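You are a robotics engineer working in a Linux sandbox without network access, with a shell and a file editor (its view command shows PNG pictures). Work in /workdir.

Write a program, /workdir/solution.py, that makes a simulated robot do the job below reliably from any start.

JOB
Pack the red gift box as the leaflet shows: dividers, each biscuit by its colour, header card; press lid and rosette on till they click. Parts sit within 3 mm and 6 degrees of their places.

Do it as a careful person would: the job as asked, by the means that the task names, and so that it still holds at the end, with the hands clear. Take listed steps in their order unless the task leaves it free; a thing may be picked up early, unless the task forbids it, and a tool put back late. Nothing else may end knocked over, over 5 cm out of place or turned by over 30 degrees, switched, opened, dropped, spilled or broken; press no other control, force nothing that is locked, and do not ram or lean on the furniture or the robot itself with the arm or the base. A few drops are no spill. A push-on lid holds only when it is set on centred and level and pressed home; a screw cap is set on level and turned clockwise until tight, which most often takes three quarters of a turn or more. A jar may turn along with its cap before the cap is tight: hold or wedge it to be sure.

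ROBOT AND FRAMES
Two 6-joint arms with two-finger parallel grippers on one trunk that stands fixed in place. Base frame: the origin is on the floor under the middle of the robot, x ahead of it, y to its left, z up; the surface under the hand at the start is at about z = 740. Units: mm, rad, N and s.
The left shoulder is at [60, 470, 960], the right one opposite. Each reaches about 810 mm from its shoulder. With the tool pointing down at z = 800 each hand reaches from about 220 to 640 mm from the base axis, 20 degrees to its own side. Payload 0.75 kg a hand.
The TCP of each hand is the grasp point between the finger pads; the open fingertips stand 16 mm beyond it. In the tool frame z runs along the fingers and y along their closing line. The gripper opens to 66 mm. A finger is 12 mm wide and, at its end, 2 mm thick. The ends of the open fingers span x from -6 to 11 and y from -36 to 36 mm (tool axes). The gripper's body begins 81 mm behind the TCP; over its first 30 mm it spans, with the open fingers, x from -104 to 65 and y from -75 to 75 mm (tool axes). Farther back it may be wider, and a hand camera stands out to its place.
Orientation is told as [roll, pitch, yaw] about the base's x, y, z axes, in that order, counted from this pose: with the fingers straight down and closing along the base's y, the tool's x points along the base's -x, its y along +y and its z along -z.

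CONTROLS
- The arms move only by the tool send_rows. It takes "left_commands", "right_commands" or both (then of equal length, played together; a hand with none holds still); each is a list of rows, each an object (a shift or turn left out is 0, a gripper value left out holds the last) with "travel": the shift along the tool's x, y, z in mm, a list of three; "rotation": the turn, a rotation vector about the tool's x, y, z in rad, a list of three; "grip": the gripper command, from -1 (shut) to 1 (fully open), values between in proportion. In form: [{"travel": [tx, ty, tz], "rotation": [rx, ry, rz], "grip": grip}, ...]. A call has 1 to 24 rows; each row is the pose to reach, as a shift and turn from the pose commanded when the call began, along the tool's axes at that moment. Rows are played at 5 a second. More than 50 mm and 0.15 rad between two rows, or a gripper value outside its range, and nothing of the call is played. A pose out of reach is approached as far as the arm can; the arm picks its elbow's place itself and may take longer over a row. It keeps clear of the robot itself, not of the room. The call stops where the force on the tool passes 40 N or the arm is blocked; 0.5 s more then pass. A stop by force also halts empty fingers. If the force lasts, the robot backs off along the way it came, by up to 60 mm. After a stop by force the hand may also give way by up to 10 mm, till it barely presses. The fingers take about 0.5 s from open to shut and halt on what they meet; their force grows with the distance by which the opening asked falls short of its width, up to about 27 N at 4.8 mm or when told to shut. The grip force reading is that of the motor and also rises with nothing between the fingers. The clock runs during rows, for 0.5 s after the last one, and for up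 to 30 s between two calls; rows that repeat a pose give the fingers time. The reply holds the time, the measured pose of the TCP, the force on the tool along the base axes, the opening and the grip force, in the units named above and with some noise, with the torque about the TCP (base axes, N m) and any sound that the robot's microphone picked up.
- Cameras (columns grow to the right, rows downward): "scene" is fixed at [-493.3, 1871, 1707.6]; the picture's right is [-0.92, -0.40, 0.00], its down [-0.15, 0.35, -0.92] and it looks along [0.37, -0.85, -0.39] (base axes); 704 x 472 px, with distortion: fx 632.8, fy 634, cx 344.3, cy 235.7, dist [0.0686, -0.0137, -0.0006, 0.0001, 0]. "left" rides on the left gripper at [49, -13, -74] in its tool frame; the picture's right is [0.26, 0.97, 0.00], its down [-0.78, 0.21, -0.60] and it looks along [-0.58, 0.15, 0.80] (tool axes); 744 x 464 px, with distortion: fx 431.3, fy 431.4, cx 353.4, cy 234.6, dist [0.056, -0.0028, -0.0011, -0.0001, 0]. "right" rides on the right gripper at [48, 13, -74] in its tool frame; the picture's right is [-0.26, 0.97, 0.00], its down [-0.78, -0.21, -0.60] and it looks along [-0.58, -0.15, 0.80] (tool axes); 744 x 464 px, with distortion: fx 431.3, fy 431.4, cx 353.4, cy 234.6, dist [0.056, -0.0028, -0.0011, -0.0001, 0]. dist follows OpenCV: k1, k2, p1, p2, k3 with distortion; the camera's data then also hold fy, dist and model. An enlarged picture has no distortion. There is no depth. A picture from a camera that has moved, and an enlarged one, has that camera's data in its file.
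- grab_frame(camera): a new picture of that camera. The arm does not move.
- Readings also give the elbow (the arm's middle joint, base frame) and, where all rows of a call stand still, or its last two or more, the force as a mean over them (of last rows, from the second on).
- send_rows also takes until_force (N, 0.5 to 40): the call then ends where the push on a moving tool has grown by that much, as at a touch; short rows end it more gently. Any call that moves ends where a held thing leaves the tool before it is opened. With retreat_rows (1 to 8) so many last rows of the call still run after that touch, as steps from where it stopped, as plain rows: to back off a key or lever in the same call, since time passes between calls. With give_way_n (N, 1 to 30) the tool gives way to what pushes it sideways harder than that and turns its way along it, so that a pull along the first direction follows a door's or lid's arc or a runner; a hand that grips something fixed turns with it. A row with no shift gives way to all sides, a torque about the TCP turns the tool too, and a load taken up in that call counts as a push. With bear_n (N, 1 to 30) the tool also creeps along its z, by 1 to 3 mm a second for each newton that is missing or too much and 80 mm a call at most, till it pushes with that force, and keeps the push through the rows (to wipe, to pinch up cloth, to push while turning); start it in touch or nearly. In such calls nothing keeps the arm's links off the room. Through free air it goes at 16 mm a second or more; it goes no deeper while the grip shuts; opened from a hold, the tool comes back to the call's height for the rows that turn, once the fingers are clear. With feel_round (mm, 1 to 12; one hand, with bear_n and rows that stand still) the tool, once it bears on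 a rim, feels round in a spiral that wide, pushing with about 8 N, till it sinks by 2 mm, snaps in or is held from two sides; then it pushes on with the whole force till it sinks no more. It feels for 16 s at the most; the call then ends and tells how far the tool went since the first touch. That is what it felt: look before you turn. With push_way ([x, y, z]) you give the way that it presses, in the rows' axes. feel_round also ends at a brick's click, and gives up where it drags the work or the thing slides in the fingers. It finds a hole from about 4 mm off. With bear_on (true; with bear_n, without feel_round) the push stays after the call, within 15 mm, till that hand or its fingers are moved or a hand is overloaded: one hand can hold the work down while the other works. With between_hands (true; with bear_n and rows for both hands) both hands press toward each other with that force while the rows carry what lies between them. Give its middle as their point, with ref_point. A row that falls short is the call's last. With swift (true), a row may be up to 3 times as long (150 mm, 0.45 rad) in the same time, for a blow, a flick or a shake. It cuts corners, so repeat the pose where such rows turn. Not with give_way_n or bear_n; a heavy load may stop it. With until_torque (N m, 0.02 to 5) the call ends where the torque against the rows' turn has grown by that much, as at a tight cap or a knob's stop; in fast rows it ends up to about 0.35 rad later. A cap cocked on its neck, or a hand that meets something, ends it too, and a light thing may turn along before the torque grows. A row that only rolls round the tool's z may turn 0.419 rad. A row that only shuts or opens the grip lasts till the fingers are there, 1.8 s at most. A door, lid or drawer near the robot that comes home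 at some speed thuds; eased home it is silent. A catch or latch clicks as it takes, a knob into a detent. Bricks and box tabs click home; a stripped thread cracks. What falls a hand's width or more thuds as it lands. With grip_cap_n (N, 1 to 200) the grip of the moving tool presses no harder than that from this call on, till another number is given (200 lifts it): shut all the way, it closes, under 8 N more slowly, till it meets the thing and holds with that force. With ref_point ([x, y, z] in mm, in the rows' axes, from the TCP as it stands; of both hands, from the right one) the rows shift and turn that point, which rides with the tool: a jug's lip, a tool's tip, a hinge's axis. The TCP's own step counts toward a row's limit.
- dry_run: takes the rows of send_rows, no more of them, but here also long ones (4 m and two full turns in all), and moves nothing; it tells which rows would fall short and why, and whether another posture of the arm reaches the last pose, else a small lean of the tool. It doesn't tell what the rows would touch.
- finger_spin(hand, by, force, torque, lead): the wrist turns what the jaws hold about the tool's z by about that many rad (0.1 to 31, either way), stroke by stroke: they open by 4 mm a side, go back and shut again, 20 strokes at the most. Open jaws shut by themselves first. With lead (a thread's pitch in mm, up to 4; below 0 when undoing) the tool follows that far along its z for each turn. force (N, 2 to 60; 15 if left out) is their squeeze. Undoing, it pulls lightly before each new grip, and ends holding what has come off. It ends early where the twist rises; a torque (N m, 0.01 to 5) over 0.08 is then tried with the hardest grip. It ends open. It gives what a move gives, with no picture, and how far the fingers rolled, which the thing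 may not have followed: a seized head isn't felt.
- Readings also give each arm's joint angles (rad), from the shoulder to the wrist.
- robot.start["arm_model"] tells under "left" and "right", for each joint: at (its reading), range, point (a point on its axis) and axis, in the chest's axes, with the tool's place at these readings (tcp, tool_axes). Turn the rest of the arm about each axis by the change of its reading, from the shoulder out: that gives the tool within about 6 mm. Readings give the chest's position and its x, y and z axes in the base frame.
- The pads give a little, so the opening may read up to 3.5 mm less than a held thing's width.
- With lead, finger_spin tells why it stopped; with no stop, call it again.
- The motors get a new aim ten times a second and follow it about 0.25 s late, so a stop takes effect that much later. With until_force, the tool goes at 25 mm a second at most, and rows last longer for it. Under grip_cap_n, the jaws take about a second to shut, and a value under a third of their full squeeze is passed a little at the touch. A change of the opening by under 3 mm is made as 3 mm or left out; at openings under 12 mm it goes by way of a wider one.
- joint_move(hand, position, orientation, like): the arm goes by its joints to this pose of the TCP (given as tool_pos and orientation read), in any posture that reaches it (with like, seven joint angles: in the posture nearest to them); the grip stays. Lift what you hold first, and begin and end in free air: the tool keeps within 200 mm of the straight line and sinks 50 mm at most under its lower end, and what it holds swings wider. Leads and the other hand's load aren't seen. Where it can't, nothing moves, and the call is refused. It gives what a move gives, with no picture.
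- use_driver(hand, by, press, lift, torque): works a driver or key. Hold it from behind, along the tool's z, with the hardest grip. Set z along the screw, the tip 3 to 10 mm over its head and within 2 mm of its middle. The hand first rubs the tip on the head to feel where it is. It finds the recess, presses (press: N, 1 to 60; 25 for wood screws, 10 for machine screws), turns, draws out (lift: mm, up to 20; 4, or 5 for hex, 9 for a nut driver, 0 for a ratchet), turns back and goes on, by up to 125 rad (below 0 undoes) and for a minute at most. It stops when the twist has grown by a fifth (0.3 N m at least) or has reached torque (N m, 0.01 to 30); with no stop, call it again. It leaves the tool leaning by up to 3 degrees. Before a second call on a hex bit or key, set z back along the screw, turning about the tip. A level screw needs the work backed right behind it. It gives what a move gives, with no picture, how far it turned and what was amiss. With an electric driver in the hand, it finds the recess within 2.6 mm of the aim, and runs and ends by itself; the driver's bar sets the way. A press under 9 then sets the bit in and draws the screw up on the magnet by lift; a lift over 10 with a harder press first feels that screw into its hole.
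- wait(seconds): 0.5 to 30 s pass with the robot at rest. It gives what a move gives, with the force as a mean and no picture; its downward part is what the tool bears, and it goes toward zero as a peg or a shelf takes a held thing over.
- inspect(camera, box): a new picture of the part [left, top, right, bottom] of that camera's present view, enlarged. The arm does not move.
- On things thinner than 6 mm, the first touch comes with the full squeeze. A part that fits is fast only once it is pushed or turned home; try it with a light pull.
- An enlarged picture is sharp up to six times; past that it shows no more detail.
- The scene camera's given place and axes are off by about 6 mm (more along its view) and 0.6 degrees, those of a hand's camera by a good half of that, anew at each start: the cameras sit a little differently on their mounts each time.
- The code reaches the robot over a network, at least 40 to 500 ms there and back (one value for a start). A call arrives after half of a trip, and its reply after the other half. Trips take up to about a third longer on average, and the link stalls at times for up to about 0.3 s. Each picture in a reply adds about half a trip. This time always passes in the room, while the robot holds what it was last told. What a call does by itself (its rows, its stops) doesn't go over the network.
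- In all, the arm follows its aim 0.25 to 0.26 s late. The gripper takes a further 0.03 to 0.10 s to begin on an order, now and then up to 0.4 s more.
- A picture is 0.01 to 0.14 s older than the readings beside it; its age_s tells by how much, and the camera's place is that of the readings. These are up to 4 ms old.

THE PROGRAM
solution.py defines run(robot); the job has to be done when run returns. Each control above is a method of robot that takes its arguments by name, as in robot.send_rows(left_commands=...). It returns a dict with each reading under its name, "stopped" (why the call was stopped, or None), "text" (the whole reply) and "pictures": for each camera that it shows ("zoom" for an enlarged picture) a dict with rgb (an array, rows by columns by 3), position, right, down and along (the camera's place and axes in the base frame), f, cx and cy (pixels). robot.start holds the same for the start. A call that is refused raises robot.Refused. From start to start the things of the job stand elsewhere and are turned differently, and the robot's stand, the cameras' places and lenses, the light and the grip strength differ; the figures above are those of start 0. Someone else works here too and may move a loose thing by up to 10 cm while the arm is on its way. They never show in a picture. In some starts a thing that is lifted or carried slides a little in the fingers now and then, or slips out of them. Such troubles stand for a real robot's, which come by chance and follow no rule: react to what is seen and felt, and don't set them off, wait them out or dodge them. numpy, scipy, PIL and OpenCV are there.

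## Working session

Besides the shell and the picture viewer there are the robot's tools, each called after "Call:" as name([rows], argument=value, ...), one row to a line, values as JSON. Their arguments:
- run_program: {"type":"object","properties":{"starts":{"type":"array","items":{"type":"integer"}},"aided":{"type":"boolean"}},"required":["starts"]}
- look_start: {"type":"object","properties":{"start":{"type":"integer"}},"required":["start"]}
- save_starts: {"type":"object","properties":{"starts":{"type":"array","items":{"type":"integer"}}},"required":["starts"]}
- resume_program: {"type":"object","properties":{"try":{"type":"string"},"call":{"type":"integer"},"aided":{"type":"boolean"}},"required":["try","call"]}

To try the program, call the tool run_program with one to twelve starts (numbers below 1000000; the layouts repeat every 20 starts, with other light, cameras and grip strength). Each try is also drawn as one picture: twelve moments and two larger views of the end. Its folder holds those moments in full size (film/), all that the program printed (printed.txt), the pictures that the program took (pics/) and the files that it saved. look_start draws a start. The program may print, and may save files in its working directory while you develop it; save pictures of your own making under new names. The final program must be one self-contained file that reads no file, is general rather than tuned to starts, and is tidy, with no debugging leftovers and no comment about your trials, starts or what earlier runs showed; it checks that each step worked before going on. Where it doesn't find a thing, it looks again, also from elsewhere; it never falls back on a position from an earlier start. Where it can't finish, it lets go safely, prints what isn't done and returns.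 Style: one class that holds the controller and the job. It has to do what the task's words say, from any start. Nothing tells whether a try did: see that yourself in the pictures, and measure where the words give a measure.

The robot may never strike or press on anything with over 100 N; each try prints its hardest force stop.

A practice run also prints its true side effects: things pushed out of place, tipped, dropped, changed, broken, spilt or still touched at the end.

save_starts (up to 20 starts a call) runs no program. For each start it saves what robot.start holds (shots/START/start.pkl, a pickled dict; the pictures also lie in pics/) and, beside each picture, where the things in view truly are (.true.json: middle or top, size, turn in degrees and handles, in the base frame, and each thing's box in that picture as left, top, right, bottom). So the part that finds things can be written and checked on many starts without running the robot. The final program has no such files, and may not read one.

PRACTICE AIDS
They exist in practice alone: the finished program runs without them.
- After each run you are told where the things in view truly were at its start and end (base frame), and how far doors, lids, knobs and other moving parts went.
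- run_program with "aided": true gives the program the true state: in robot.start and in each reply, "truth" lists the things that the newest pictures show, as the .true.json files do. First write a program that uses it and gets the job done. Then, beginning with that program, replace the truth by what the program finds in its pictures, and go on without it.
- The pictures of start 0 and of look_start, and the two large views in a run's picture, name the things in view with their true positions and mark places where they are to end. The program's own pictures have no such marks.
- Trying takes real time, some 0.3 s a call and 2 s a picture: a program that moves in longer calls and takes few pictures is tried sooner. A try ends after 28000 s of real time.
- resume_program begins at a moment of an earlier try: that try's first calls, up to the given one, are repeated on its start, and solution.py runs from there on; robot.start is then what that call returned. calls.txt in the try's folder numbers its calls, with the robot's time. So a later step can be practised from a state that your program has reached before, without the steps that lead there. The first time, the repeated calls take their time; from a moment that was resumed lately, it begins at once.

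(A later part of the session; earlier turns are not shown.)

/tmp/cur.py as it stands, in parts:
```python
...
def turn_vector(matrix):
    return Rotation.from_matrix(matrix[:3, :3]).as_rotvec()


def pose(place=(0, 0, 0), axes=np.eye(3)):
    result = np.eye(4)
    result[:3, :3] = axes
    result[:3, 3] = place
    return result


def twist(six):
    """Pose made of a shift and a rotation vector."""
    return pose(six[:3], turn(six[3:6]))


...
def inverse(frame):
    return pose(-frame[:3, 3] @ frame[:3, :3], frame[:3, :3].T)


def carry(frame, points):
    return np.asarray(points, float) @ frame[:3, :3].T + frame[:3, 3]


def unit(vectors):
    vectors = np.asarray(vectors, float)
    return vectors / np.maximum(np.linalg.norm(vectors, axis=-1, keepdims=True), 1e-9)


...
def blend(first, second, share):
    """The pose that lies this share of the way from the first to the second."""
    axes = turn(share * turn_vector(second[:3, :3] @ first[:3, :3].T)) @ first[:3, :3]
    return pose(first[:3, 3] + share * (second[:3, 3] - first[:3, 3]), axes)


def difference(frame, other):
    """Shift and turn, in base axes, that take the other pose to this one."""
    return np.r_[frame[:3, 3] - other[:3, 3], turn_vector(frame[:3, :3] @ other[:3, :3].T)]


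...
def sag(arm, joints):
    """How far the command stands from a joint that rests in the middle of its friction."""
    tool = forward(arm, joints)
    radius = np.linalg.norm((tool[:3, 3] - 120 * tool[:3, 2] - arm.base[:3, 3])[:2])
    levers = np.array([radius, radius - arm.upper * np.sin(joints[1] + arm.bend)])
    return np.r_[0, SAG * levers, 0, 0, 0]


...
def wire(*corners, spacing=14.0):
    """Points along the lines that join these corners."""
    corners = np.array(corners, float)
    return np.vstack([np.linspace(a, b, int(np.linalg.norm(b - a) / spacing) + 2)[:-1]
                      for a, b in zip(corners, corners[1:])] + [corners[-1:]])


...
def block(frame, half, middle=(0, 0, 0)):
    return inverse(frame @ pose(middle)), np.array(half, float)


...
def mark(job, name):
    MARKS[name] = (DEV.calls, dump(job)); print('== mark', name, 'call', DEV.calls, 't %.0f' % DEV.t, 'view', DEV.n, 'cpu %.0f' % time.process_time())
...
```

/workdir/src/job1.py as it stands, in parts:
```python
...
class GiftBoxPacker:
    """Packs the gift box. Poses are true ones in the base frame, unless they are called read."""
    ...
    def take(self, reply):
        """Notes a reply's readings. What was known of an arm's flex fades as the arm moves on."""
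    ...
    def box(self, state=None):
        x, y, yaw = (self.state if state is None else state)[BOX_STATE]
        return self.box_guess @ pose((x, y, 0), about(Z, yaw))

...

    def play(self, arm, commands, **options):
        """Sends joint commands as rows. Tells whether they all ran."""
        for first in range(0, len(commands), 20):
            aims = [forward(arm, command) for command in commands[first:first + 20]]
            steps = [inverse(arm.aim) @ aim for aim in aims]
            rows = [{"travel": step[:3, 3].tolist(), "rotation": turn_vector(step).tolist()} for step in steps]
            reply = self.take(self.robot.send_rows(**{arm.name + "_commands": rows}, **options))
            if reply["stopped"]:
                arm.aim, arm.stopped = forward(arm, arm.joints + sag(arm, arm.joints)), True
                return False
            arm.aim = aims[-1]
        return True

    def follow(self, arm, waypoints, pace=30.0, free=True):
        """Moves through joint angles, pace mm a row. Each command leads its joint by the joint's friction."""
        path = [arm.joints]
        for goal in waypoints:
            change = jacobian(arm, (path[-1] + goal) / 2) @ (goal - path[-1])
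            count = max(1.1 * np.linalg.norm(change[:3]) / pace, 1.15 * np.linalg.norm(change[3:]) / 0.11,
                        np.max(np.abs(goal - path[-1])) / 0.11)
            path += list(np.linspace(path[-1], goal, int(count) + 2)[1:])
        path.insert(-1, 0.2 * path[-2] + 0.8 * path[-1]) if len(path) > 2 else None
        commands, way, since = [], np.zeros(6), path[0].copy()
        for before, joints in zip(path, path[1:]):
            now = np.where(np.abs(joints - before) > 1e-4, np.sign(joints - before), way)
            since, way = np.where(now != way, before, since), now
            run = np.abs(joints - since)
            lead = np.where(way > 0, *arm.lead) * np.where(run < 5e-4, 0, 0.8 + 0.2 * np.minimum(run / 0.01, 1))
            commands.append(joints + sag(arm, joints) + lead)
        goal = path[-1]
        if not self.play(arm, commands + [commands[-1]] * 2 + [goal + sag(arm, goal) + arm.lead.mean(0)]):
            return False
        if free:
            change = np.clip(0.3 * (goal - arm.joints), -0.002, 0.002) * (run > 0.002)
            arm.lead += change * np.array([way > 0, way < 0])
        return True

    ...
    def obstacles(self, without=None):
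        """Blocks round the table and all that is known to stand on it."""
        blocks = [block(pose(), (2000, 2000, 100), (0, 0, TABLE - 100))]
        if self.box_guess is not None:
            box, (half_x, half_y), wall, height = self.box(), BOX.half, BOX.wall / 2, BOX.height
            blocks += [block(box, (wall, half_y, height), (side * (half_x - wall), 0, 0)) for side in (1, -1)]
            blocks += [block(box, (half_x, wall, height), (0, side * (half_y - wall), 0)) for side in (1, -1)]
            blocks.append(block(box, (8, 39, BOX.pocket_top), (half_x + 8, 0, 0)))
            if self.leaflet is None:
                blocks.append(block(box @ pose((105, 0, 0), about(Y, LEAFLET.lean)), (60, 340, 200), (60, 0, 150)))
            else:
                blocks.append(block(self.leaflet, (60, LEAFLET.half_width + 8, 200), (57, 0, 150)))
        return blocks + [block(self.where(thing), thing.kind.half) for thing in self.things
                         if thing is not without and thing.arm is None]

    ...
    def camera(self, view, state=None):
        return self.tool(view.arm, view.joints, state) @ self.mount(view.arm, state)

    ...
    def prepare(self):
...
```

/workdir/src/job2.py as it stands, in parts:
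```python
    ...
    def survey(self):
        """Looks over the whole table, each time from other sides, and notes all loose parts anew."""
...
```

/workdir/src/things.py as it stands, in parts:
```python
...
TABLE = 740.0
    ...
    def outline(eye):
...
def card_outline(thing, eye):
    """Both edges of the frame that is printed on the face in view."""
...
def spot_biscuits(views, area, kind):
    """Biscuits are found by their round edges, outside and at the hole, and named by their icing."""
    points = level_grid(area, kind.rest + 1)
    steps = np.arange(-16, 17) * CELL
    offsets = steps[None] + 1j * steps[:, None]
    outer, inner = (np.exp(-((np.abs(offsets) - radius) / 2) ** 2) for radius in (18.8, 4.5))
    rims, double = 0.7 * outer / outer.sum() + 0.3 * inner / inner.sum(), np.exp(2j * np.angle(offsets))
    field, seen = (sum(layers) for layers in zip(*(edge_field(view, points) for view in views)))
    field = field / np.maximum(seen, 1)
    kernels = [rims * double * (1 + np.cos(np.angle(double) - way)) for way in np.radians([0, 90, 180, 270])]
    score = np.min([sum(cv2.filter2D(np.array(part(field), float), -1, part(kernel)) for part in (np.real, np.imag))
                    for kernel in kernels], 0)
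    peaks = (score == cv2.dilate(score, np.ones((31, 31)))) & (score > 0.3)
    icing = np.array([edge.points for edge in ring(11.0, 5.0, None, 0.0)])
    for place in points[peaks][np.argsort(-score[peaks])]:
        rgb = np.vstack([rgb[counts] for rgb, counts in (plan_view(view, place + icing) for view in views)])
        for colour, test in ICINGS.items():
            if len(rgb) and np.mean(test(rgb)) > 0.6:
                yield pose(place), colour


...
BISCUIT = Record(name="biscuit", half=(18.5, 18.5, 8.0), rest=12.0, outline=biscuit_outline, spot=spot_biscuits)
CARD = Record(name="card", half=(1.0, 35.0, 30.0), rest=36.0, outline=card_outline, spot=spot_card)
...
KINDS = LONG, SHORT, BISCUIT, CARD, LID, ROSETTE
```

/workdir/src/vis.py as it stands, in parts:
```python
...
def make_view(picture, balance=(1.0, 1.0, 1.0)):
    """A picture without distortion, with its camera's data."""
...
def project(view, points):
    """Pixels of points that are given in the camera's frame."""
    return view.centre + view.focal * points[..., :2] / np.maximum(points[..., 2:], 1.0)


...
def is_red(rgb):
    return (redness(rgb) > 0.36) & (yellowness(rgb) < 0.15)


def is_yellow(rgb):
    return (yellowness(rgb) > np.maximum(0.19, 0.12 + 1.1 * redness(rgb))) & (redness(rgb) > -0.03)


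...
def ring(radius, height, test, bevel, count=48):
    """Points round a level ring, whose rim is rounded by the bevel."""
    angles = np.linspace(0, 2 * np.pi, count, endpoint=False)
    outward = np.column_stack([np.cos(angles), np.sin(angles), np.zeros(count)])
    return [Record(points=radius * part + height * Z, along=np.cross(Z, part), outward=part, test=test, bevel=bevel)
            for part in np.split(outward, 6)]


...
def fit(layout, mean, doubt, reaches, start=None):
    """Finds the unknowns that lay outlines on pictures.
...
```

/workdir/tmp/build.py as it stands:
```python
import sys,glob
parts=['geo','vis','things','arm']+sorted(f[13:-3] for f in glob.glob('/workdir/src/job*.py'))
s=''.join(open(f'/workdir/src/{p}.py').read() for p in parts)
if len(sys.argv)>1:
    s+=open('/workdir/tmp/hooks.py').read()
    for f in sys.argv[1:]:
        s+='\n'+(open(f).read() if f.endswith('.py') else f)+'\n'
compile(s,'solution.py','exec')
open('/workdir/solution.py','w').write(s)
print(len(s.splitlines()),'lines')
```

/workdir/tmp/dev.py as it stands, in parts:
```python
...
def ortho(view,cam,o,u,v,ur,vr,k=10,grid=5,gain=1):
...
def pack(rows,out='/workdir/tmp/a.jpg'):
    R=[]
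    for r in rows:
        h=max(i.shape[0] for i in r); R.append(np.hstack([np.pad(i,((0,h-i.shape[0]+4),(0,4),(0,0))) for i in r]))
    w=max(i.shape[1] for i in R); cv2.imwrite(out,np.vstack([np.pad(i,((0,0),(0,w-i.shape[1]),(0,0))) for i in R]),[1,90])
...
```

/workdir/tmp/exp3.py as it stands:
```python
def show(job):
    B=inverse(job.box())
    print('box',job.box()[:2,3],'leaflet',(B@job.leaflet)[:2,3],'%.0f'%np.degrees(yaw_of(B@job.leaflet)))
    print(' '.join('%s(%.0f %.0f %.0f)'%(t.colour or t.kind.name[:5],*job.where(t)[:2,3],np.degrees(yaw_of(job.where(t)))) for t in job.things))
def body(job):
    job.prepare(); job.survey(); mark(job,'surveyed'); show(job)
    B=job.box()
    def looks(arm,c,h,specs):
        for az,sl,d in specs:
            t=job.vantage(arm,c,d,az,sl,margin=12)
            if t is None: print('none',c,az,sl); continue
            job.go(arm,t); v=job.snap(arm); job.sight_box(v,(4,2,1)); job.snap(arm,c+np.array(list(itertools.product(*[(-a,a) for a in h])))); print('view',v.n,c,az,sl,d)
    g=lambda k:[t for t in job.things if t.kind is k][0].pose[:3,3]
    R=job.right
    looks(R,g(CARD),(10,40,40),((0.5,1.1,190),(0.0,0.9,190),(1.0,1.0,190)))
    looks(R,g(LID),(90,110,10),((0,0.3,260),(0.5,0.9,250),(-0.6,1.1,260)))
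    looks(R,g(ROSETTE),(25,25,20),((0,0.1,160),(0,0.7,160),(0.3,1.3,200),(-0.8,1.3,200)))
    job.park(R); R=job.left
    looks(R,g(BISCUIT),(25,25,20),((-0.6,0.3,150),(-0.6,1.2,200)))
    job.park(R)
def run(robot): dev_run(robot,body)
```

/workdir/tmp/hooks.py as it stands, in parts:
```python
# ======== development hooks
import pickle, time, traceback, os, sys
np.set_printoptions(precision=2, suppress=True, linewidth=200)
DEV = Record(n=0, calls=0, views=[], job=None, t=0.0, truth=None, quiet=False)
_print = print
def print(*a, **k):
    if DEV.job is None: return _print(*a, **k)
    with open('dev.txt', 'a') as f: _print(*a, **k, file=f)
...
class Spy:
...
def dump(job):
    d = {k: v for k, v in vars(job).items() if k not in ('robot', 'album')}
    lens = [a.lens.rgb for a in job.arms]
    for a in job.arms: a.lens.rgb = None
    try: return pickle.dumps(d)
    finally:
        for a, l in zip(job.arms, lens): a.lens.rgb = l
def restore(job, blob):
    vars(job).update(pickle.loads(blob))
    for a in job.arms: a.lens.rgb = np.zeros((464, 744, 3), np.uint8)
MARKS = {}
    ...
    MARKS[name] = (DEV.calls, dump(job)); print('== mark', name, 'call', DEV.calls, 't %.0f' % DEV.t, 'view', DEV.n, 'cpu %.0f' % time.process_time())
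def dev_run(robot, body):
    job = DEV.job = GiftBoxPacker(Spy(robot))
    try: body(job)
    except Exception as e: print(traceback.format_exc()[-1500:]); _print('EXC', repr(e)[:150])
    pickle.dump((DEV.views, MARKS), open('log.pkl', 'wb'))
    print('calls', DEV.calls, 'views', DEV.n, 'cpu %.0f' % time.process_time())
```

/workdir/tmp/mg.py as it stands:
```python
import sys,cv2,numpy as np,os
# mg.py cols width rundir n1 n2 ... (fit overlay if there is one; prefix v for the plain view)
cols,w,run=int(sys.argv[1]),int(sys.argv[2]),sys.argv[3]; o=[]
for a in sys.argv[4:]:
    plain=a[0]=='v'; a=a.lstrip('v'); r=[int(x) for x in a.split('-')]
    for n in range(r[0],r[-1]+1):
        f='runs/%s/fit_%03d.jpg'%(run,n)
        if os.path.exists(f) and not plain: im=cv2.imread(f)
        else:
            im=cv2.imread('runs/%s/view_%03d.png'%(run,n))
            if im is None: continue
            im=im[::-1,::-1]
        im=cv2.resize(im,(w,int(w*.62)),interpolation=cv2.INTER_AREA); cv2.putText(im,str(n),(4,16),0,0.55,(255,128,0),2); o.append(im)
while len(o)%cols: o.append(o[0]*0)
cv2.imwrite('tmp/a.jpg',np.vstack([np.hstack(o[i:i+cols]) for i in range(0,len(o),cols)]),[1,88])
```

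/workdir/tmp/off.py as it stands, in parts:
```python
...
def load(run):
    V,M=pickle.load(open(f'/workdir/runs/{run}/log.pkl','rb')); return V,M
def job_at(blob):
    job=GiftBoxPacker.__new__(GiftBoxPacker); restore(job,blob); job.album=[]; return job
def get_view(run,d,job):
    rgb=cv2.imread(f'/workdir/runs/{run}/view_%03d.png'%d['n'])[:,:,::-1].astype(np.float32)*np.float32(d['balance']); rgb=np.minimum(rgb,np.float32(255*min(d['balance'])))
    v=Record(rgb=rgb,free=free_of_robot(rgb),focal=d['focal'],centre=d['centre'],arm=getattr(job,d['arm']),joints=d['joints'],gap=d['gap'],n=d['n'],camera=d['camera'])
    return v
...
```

```bash
cd /workdir; python - <<'E'
s=open('tmp/hooks.py').read()
s=s.replace('''    try: return pickle.dumps(d)
''','''    try:
        f = io.BytesIO(); p = pickle.Pickler(f); p.persistent_id = lambda o: o.name if any(o is k for k in KINDS) else None
        p.dump(d); return f.getvalue()
''').replace("import pickle,","import io, pickle,")
s=s.replace('''    lens = [a.lens.rgb for a in job.arms]
    for a in job.arms: a.lens.rgb = None
''','''    lens = [(a.lens.rgb, a.lens.free) for a in job.arms]
    for a in job.arms: a.lens.rgb = a.lens.free = None
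''').replace("a.lens.rgb = l\n","a.lens.rgb, a.lens.free = l\n")
s=s.replace('''    vars(job).update(pickle.loads(blob))
''','''    u = pickle.Unpickler(io.BytesIO(blob)); u.persistent_load = lambda n: [k for k in KINDS if k.name == n][0]
    vars(job).update(u.load()); job.album = []
''')
a=s.index('def dev_run')
s=s[:a]+'''def dev_run(robot, body, resume=None):
    if resume:
        job = GiftBoxPacker.__new__(GiftBoxPacker); job.robot = Spy(robot)
        DEV.calls, blob = pickle.load(open('/workdir/runs/%s/log.pkl' % resume[0], 'rb'))[1][resume[1]]; restore(job, blob); DEV.job = job
    else: job = DEV.job = GiftBoxPacker(Spy(robot))
    try: body(job)
    except Exception as e: print(traceback.format_exc()[-1500:]); _print('EXC', repr(e)[:150])
    pickle.dump((DEV.views, MARKS), open('log.pkl', 'wb'))
    print('calls', DEV.calls, 'views', DEV.n, 'cpu %.0f' % time.process_time())
'''
open('tmp/hooks.py','w').write(s)
E
python tmp/build.py tmp/exp3.py
```

```text
1180 lines
```

Call:
run_program(starts=[3], aided=true)

```text
start 3: the program ran to its end; ended at 129 s after 71 calls; force stops 0; side effects: none; picture: runs/011_start3/film.png
truly, at the start (base frame, mm): long divider middle [364.0, -350.0, 762.0], turned -90.0 degrees; long divider middle [396.0, -350.0, 762.0], turned -90.0 degrees; short divider middle [268.0, -350.0, 762.0], turned -90.0 degrees; short divider middle [300.0, -350.0, 762.0], turned -90.0 degrees; short divider middle [332.0, -350.0, 762.0], turned -90.0 degrees; iced biscuit middle [381.0, 205.0, 752.0], turned -128.0 degrees; iced biscuit middle [339.0, 63.0, 752.0], turned -33.0 degrees; iced biscuit middle [326.0, 128.0, 752.0], turned -16.0 degrees; iced biscuit middle [303.0, 262.0, 752.0], turned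 45.0 degrees; iced biscuit middle [394.0, 142.0, 752.0], turned 37.0 degrees; iced biscuit middle [369.0, 270.0, 752.0], turned 174.0 degrees; iced biscuit middle [316.0, 193.0, 752.0], turned -35.0 degrees; iced biscuit middle [457.0, 152.0, 752.0], turned -82.0 degrees; iced biscuit middle [448.0, 216.0, 752.0], turned 138.0 degrees; iced biscuit middle [403.0, 72.0, 752.0], turned -102.0 degrees; iced biscuit middle [469.0, 84.0, 752.0], turned -110.0 degrees
truly, at the end (base frame, mm): long divider middle [364.0, -350.0, 762.0], turned -90.0 degrees; long divider middle [396.0, -350.0, 762.0], turned -90.0 degrees; short divider middle [268.0, -350.0, 762.0], turned -90.0 degrees; short divider middle [300.0, -350.0, 762.0], turned -90.0 degrees; short divider middle [332.0, -350.0, 762.0], turned -90.0 degrees; iced biscuit middle [381.0, 205.0, 752.0], turned -128.0 degrees; iced biscuit middle [339.0, 63.0, 752.0], turned -33.0 degrees; iced biscuit middle [326.0, 128.0, 752.0], turned -16.0 degrees; iced biscuit middle [303.0, 262.0, 752.0], turned 45.0 degrees; iced biscuit middle [394.0, 142.0, 752.0], turned 37.0 degrees; iced biscuit middle [369.0, 270.0, 752.0], turned 174.0 degrees; iced biscuit middle [316.0, 193.0, 752.0], turned -35.0 degrees; iced biscuit middle [457.0, 152.0, 752.0], turned -82.0 degrees; iced biscuit middle [448.0, 216.0, 752.0], turned 138.0 degrees; iced biscuit middle [403.0, 72.0, 752.0], turned -102.0 degrees; iced biscuit middle [469.0, 84.0, 752.0], turned -110.0 degrees
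EXC Refused('row 1 steps farther than a row can; nothing moved')
```

```bash
cd /workdir; grep -v "fit sight_box<calib" runs/011_start3/dev.txt | tail -50
```

```text
   fit sight_box<find_box [4] hits [119] of [125] strain 0.2
   fit sight_box<overlook [15] hits [94] of [98] strain 1.3
   fit sight_box<overlook [16] hits [18] of [26] strain 0.2
   fit sight_box<overlook [17] hits [0] of [0] strain 0.0
   fit sight_box<overlook [18] hits [0] of [0] strain 0.0
   fit sight_box<overlook [19] hits [0] of [3] strain 0.0
   fit sight_box<overlook [20] hits [132] of [134] strain 1.1
   fit sight_box<overlook [21] hits [48] of [52] strain 1.8
   fit sight_box<overlook [22] hits [0] of [0] strain 0.0
   fit sight_box<overlook [23] hits [0] of [0] strain 0.0
   fit sight_box<overlook [24] hits [22] of [41] strain 0.1
== mark surveyed call 59 t 109 view 25 cpu 12
box [ 443.77 -102.84] leaflet [154.5  -27.68] -0
long (396 -348 0) long (366 -348 0) short(334 -348 0) short(303 -348 0) pink(341 67 0) brown(382 208 0) green(328 132 0) brown(460 154 0) pink(395 145 0) pink(440 286 0) brown(472 88 0) white(318 198 0) white(304 262 0) green(452 220 0) white(406 74 0) green(371 274 0) white(510 -395 0) card(285 -102 0) lid(513 -395 0) roset(287 -484 0)
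   fit sight_box<looks [25] hits [70] of [150] strain 2.0
view 25 [ 284.75 -102.5   776.  ] 0.5 1.1 190
   fit sight_box<looks [27] hits [110] of [158] strain 3.2
view 27 [ 284.75 -102.5   776.  ] 0.0 0.9 190
   call 67 send_rows stopped: None | right hand out of reach, approached as far as the arm can: row 7 (row 7: the arm would meet the robot's body; short by 3.0 mm and 0.052 rad) right joints allow a turn about the tool's z of: [0.524, 0.0]
   fit sight_box<looks [29] hits [107] of [151] strain 1.6
view 29 [ 284.75 -102.5   776.  ] 1.0 1.0 190
ll last):
  File "solution.py", line 1154, in dev_run
    try: body(job)
         ~~~~^^^^^
  File "solution.py", line 1174, in body
    looks(R,g(LID),(90,110,10),((0,0.3,260),(0.5,0.9,250),(-0.6,1.1,260)))
    ~~~~~^^^^^^^^^^^^^^^^^^^^^^^^^^^^^^^^^^^^^^^^^^^^^^^^^^^^^^^^^^^^^^^^^
  File "solution.py", line 1170, in looks
    job.go(arm,t); v=job.snap(arm); job.sight_box(v,(4,2,1)); job.snap(arm,c+np.array(list(itertools.product(*[(-a,a) for a in h])))); print('view',v.n,c,az,sl,d)
    ~~~~~~^^^^^^^
  File "solution.py", line 884, in go
    if not self.follow(arm, way, 25.0 if arm.held else 32.0):
           ~~~~~~~~~~~^^^^^^^^^^^^^^^^^^^^^^^^^^^^^^^^^^^^^^
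  File "solution.py", line 773, in follow
    if not self.play(arm, commands + [commands[-1]] * 2 + [goal + sag(arm, goal) + arm.lead.mean(0)]):
           ~~~~~~~~~^^^^^^^^^^^^^^^^^^^^^^^^^^^^^^^^^^^^^^^^^^^^^^^^^^^^^^^^^^^^^^^^^^^^^^^^^^^^^^^^^
  File "solution.py", line 749, in play
    reply = self.take(self.robot.send_rows(**{arm.name + "_commands": rows}, **options))
                      ~~~~~~~~~~~~~~~~~~~~^^^^^^^^^^^^^^^^^^^^^^^^^^^^^^^^^^^^^^^^^^^^^
  File "solution.py", line 1118, in call
    r = getattr(s._r, name)(**k); DEV.calls += 1; DEV.t = r.get('t', DEV.t)
           ~~~~~~~~~~~~^^
Refused: row 1 steps farther than a row can; nothing moved

calls 70 views 31 cpu 14
```

```bash
cd /workdir; cat > tmp/t.py <<'E'
exec(open('tmp/off.py').read())
st=pickle.load(open('shots/0/start.pkl','rb')); v=make_view(st['pictures']['scene']); v.camera=v.read
ims=[]
for z in (815,835):
    ims.append(ortho(v,v.camera,(0,0,z),X,Y,(-300,300),(-700,700),k=0.6,grid=100))
job=GiftBoxPacker(Record(start=st)); a=job.right; print(a.upper,a.fore,a.hand,a.limits,a.base)
im=cv2.resize(v.rgb.clip(0,255).astype(np.uint8)[:,:,::-1],None,fx=2,fy=2)
for P in [wire((160,600,830),(160,-600,830),(-150,-600,830),(-150,600,830),(160,600,830)),wire((160,600,780),(-150,600,780))]:
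    for p in project(v,carry(inverse(v.camera),P)): cv2.circle(im,tuple(int(t) for t in p*2),1,(0,255,255),-1)
pack([ims+[im[100:940,400:1200]]])
E
python tmp/t.py
```

```text
305.84572908575984 300.03196496373516 199.71492182608688 [[-3.05  3.05]
 [-1.82  1.22]
 [ 0.03  3.11]
 [-3.05  3.05]
 [-1.83  2.2 ]
 [-3.05  3.05]] [[   1.     -0.      0.     60.19]
 [   0.      1.      0.   -469.98]
 [   0.      0.      1.    959.9 ]
 [   0.      0.      0.      1.  ]]
```

View /workdir/tmp/a.jpg

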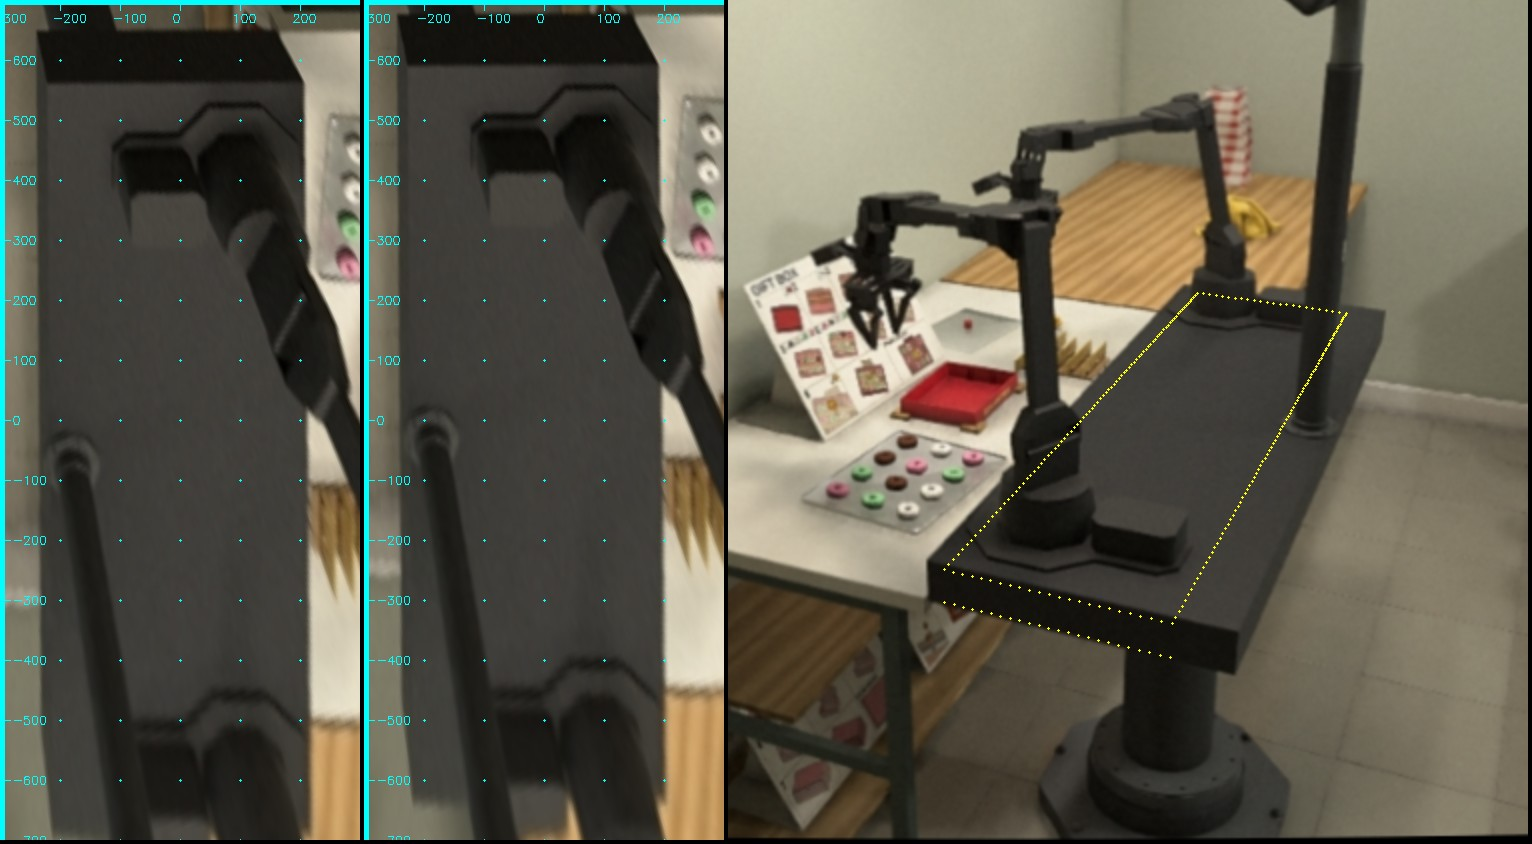

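```bash
cd /workdir; python - <<'E'
s=open('src/job1.py').read()
a=s.index('    def play('); b=s.index('    def follow(')
s=s[:a]+'''    def play(self, arm, commands, **options):
        """Sends joint commands as rows. Tells whether they all ran."""
        aims = [arm.aim]
        for aim in (forward(arm, command) for command in commands):
            last, step = aims[-1], difference(aim, aims[-1])
            count = int(max(np.linalg.norm(step[:3]) / 48, np.linalg.norm(step[3:]) / 0.14)) + 1
            aims += [blend(last, aim, (i + 1) / count) for i in range(count)]
        for first in range(1, len(aims), 24):
            steps = [inverse(arm.aim) @ aim for aim in aims[first:first + 24]]
            rows = [{"travel": step[:3, 3].tolist(), "rotation": turn_vector(step).tolist()} for step in steps]
            reply = self.take(self.robot.send_rows(**{arm.name + "_commands": rows}, **options))
            if reply["stopped"] or "out of reach" in reply["text"]:
                arm.aim, arm.stopped = forward(arm, arm.joints + sag(arm, arm.joints)), True
                return False
            arm.aim = arm.aim @ steps[-1]
        return True

'''+s[b:]
s=s.replace('''        blocks = [block(pose(), (2000, 2000, 100), (0, 0, TABLE - 100))]
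''','''        blocks = [block(pose(), (2000, 2000, 100), (0, 0, TABLE - 100))]
        blocks += [block(arm.base, (75, 75, 100), (0, 0, -50)) for arm in self.arms]
        blocks.append(block(self.left.base, (215, 620, 30), (-80, -470, -155)))
''')
open('src/job1.py','w').write(s)
s=open('src/things.py').read()
s=s.replace("0.7 * outer / outer.sum() + 0.3 * inner","0.8 * outer / outer.sum() + 0.2 * inner")
open('src/things.py','w').write(s)
s=open('tmp/exp3.py').read()
s=s.replace("job.prepare(); job.survey(); mark(job,'surveyed'); show(job)","pass").replace("dev_run(robot,body)","dev_run(robot,body,('011_start3','surveyed'))").replace("margin=12","margin=22").replace("g(BISCUIT)","g(BISCUIT)")
open('tmp/exp3.py','w').write(s)
E
python tmp/build.py tmp/exp3.py; python tmp/mg.py 3 620 011_start3 v20-24 v26 v28 v30 v15
```

```text
1186 lines
```

Call:
resume_program(try="011_start3", call=59)

```text
start 3: the program ran to its end; ended at 155 s after 27 calls; force stops 0; side effects: none; picture: runs/012_start3/film.png
truly, at the start (base frame, mm): long divider middle [364.0, -350.0, 762.0], turned -90.0 degrees; long divider middle [396.0, -350.0, 762.0], turned -90.0 degrees; short divider middle [268.0, -350.0, 762.0], turned -90.0 degrees; short divider middle [300.0, -350.0, 762.0], turned -90.0 degrees; short divider middle [332.0, -350.0, 762.0], turned -90.0 degrees; iced biscuit middle [381.0, 205.0, 752.0], turned -128.0 degrees; iced biscuit middle [339.0, 63.0, 752.0], turned -33.0 degrees; iced biscuit middle [326.0, 128.0, 752.0], turned -16.0 degrees; iced biscuit middle [303.0, 262.0, 752.0], turned 45.0 degrees; iced biscuit middle [394.0, 142.0, 752.0], turned 37.0 degrees; iced biscuit middle [369.0, 270.0, 752.0], turned 174.0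 degrees; iced biscuit middle [316.0, 193.0, 752.0], turned -35.0 degrees; iced biscuit middle [457.0, 152.0, 752.0], turned -82.0 degrees; iced biscuit middle [448.0, 216.0, 752.0], turned 138.0 degrees; iced biscuit middle [403.0, 72.0, 752.0], turned -102.0 degrees; iced biscuit middle [469.0, 84.0, 752.0], turned -110.0 degrees
truly, at the end (base frame, mm): long divider middle [364.0, -350.0, 762.0], turned -90.0 degrees; long divider middle [396.0, -350.0, 762.0], turned -90.0 degrees; short divider middle [268.0, -350.0, 762.0], turned -90.0 degrees; short divider middle [300.0, -350.0, 762.0], turned -90.0 degrees; short divider middle [332.0, -350.0, 762.0], turned -90.0 degrees; iced biscuit middle [381.0, 205.0, 752.0], turned -128.0 degrees; iced biscuit middle [339.0, 63.0, 752.0], turned -33.0 degrees; iced biscuit middle [326.0, 128.0, 752.0], turned -16.0 degrees; iced biscuit middle [303.0, 262.0, 752.0], turned 45.0 degrees; iced biscuit middle [394.0, 142.0, 752.0], turned 37.0 degrees; iced biscuit middle [369.0, 270.0, 752.0], turned 174.0 degrees; iced biscuit middle [316.0, 193.0, 752.0], turned -35.0 degrees; iced biscuit middle [457.0, 152.0, 752.0], turned -82.0 degrees; iced biscuit middle [448.0, 216.0, 752.0], turned 138.0 degrees; iced biscuit middle [403.0, 72.0, 752.0], turned -102.0 degrees; iced biscuit middle [469.0, 84.0, 752.0], turned -110.0 degrees
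EXC RuntimeError('the right arm finds no clear way')
```

View /workdir/tmp/a.jpg

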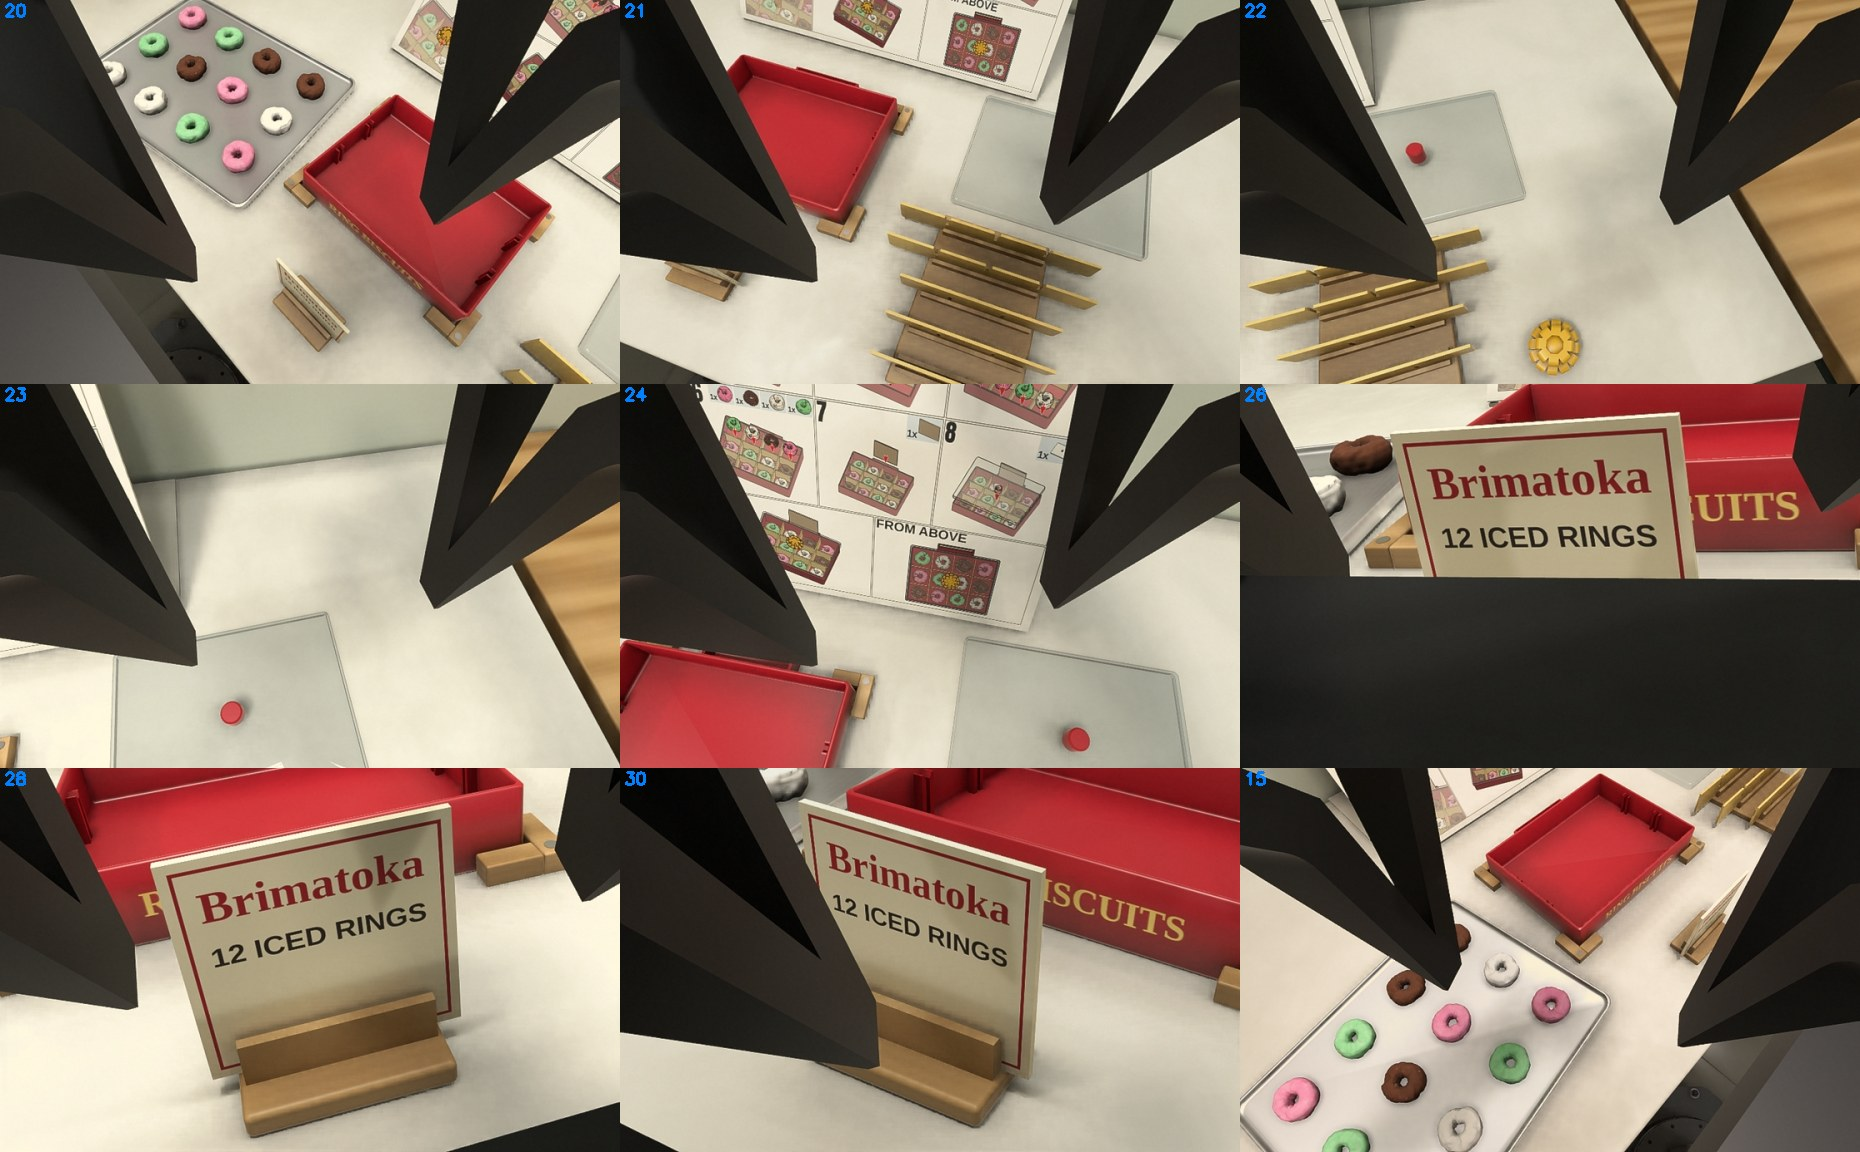

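```bash
cd /workdir; grep -v "fit " runs/012_start3/dev.txt | cut -c1-200 | tail -40; python tmp/mg.py 3 620 012_start3 v1 v3 v5 v7 v9 v11 v13 v15 v17
```

```text
view 0 [ 284.75 -102.5   776.  ] 0.5 1.1 190
view 2 [ 284.75 -102.5   776.  ] 0.0 0.9 190
view 4 [ 284.75 -102.5   776.  ] 1.0 1.0 190
view 6 [ 513.13 -394.63  747.  ] 0 0.3 260
view 8 [ 513.13 -394.63  747.  ] 0.5 0.9 250
view 10 [ 513.13 -394.63  747.  ] -0.6 1.1 260
view 12 [ 287.  -483.5  760. ] 0 0.1 160
view 14 [ 287.  -483.5  760. ] 0 0.7 160
Traceback (most recent call last):
  File "solution.py", line 1160, in dev_run
    try: body(job)
         ~~~~^^^^^
  File "solution.py", line 1181, in body
    looks(R,g(ROSETTE),(25,25,20),((0,0.1,160),(0,0.7,160),(0.3,1.3,200),(-0.8,1.3,200)))
    ~~~~~^^^^^^^^^^^^^^^^^^^^^^^^^^^^^^^^^^^^^^^^^^^^^^^^^^^^^^^^^^^^^^^^^^^^^^^^^^^^^^^^
  File "solution.py", line 1176, in looks
    job.go(arm,t); v=job.snap(arm); job.sight_box(v,(4,2,1)); job.snap(arm,c+np.array(list(itertools.product(*[(-a,a) for a in h])))); print('view',v.n,c,az,sl,d)
    ~~~~~~^^^^^^^
  File "solution.py", line 888, in go
    raise RuntimeError(f"the {arm.name} arm finds no clear way")
RuntimeError: the right arm finds no clear way

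calls 86 views 16 cpu 4[ WARN:0@0.133] global loadsave.cpp:275 findDecoder imread_('runs/012_start3/view_017.png'): can't open/read file: check file path/integrity
```

View /workdir/tmp/a.jpg

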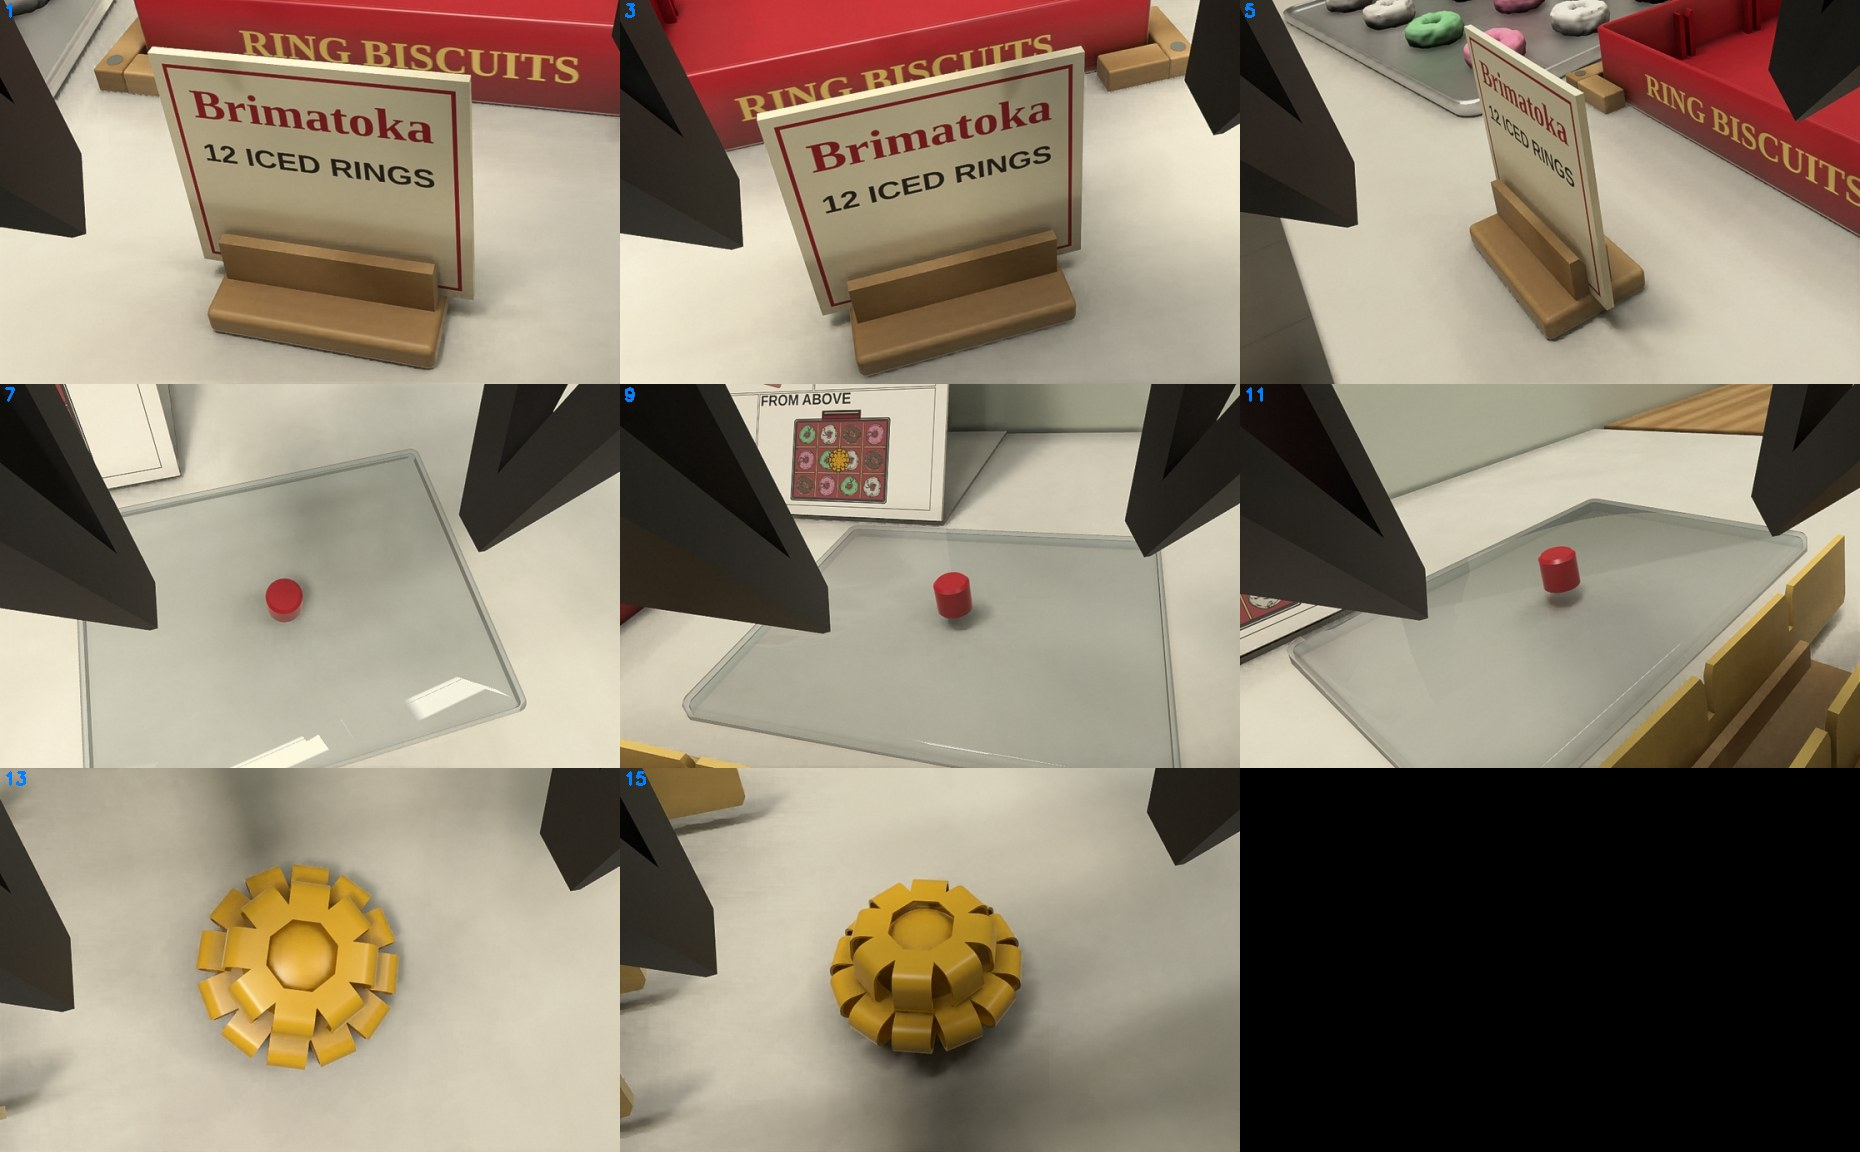

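```bash
cd /workdir; cat > tmp/t.py <<'E'
exec(open('tmp/off.py').read())
run='012_start3'; V,M=load(run); job=job_at(V[1]['state']); W=[get_view(run,d,job) for d in V]
B=job.box()
def multi(views,outline,frame,mean,sd,reaches):
    n=len(mean); 
    def lay(p): return [(v,(lambda eye,p=p:outline(p,eye)),inverse(v.camera@twist(p[n+6*i:n+6*i+6]))@frame(p)) for i,v in enumerate(views)]
    return fit(lay,np.r_[mean,np.zeros(6*len(views))],np.diag(np.r_[sd,np.tile([.3,.3,.3,.001,.001,.001],len(views))]**2),reaches)
card=Record(kind=CARD,arm=None,lodged=False)
best=None
for hy in (31.5,32,32.5):
  for hz in (27,):
    CARD_FRAME=(hy,hz)
    r=multi([W[1],W[3],W[5]],lambda p,e:card_outline(card,e),lambda p:B@pose((-150,0,36))@twist(p[:6]),np.zeros(6),[4,4,4,.02,.04,.04],(5,3,2,1,.5))
    print(hy,r.values[:6],r.hits,r.expected,np.mean([np.mean(np.minimum(abs(e),2)) for e in r.errors]))
    if best is None or r.hits.sum()>best.hits.sum(): best=r
F=B@pose((-150,0,36))@twist(best.values[:6]); cam=W[3].camera@twist(best.values[12:18])
o1=ortho(W[3],cam,carry(F,(-1,0,0)),-F[:3,1],F[:3,2],(-42,42),(-40,40),k=8)
# knob
def knob(p,eye): return ring(7,13,red_edge,.5)
c=np.array([513,-394.6,747.])
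ims=[]
for v in (W[7],W[9],W[11]):
    m=is_red(v.rgb)&(v.rgb[...,0]>50); px=project(v,carry(inverse(v.camera),c+(0,0,7))); yy,xx=np.nonzero(m); k=np.hypot(xx-px[0],yy-px[1])<60; ims.append((v,np.array([xx[k].mean(),yy[k].mean()])))
def tri(L):
    A=np.zeros((3,3));b=np.zeros(3)
    for v,p in L:
        d=unit(v.camera[:3,:3]@np.r_[(p-v.centre)/v.focal,1]); P=np.eye(3)-np.outer(d,d); A+=P; b+=P@v.camera[:3,3]
    return np.linalg.solve(A,b)
c=tri(ims); print('knob middle',c)
v=W[11]; d=unit((c-v.camera[:3,3])*(1,1,0)); o2=ortho(v,v.camera,(*c[:2],740),np.cross(d,Z),Z,(-15,15),(-5,35),k=14)
L=[]
for v in (W[13],W[15]):
    yy,xx=np.nonzero(is_yellow(v.rgb)); px=project(v,carry(inverse(v.camera),(287,-483.5,760))); k=np.hypot(xx-px[0],yy-px[1])<150; L.append((v,np.array([xx[k].mean(),yy[k].mean()])))
r=tri(L); print('rosette',r)
o3=ortho(W[13],W[13].camera,r,-Y,X,(-30,30),(-30,30),k=9)
o4=[ortho(v,v.camera,(*c[:2],z),-Y,X,(-115,115),(-90,90),k=3.9,grid=10) for v,z in ((W[9],740),(W[9],747))]
pack([[o1,o2,o3],o4])
E
python tmp/t.py
```

```text
   fit multi<<module> [1, 3, 5] hits [95 61 46] of [128 129 130] strain 20.7
31.5 [-0.75  0.38  1.55 -0.01  0.05 -0.01] [95 61 46] [128 129 130] 0.1730630760851032
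   fit multi<<module> [1, 3, 5] hits [100  63  49] of [129 129 132] strain 22.8
32 [ 0.11  0.75  2.94  0.01 -0.04  0.01] [100  63  49] [129 129 132] 0.29689550301970485
   fit multi<<module> [1, 3, 5] hits [101  99  57] of [130 130 132] strain 39.9
32.5 [-2.19  2.01  3.93  0.    0.   -0.  ] [101  99  57] [130 130 132] 0.2076017160173748
knob middle [ 512.25 -394.11  757.12]
rosette [ 287.17 -484.27  753.39]
```

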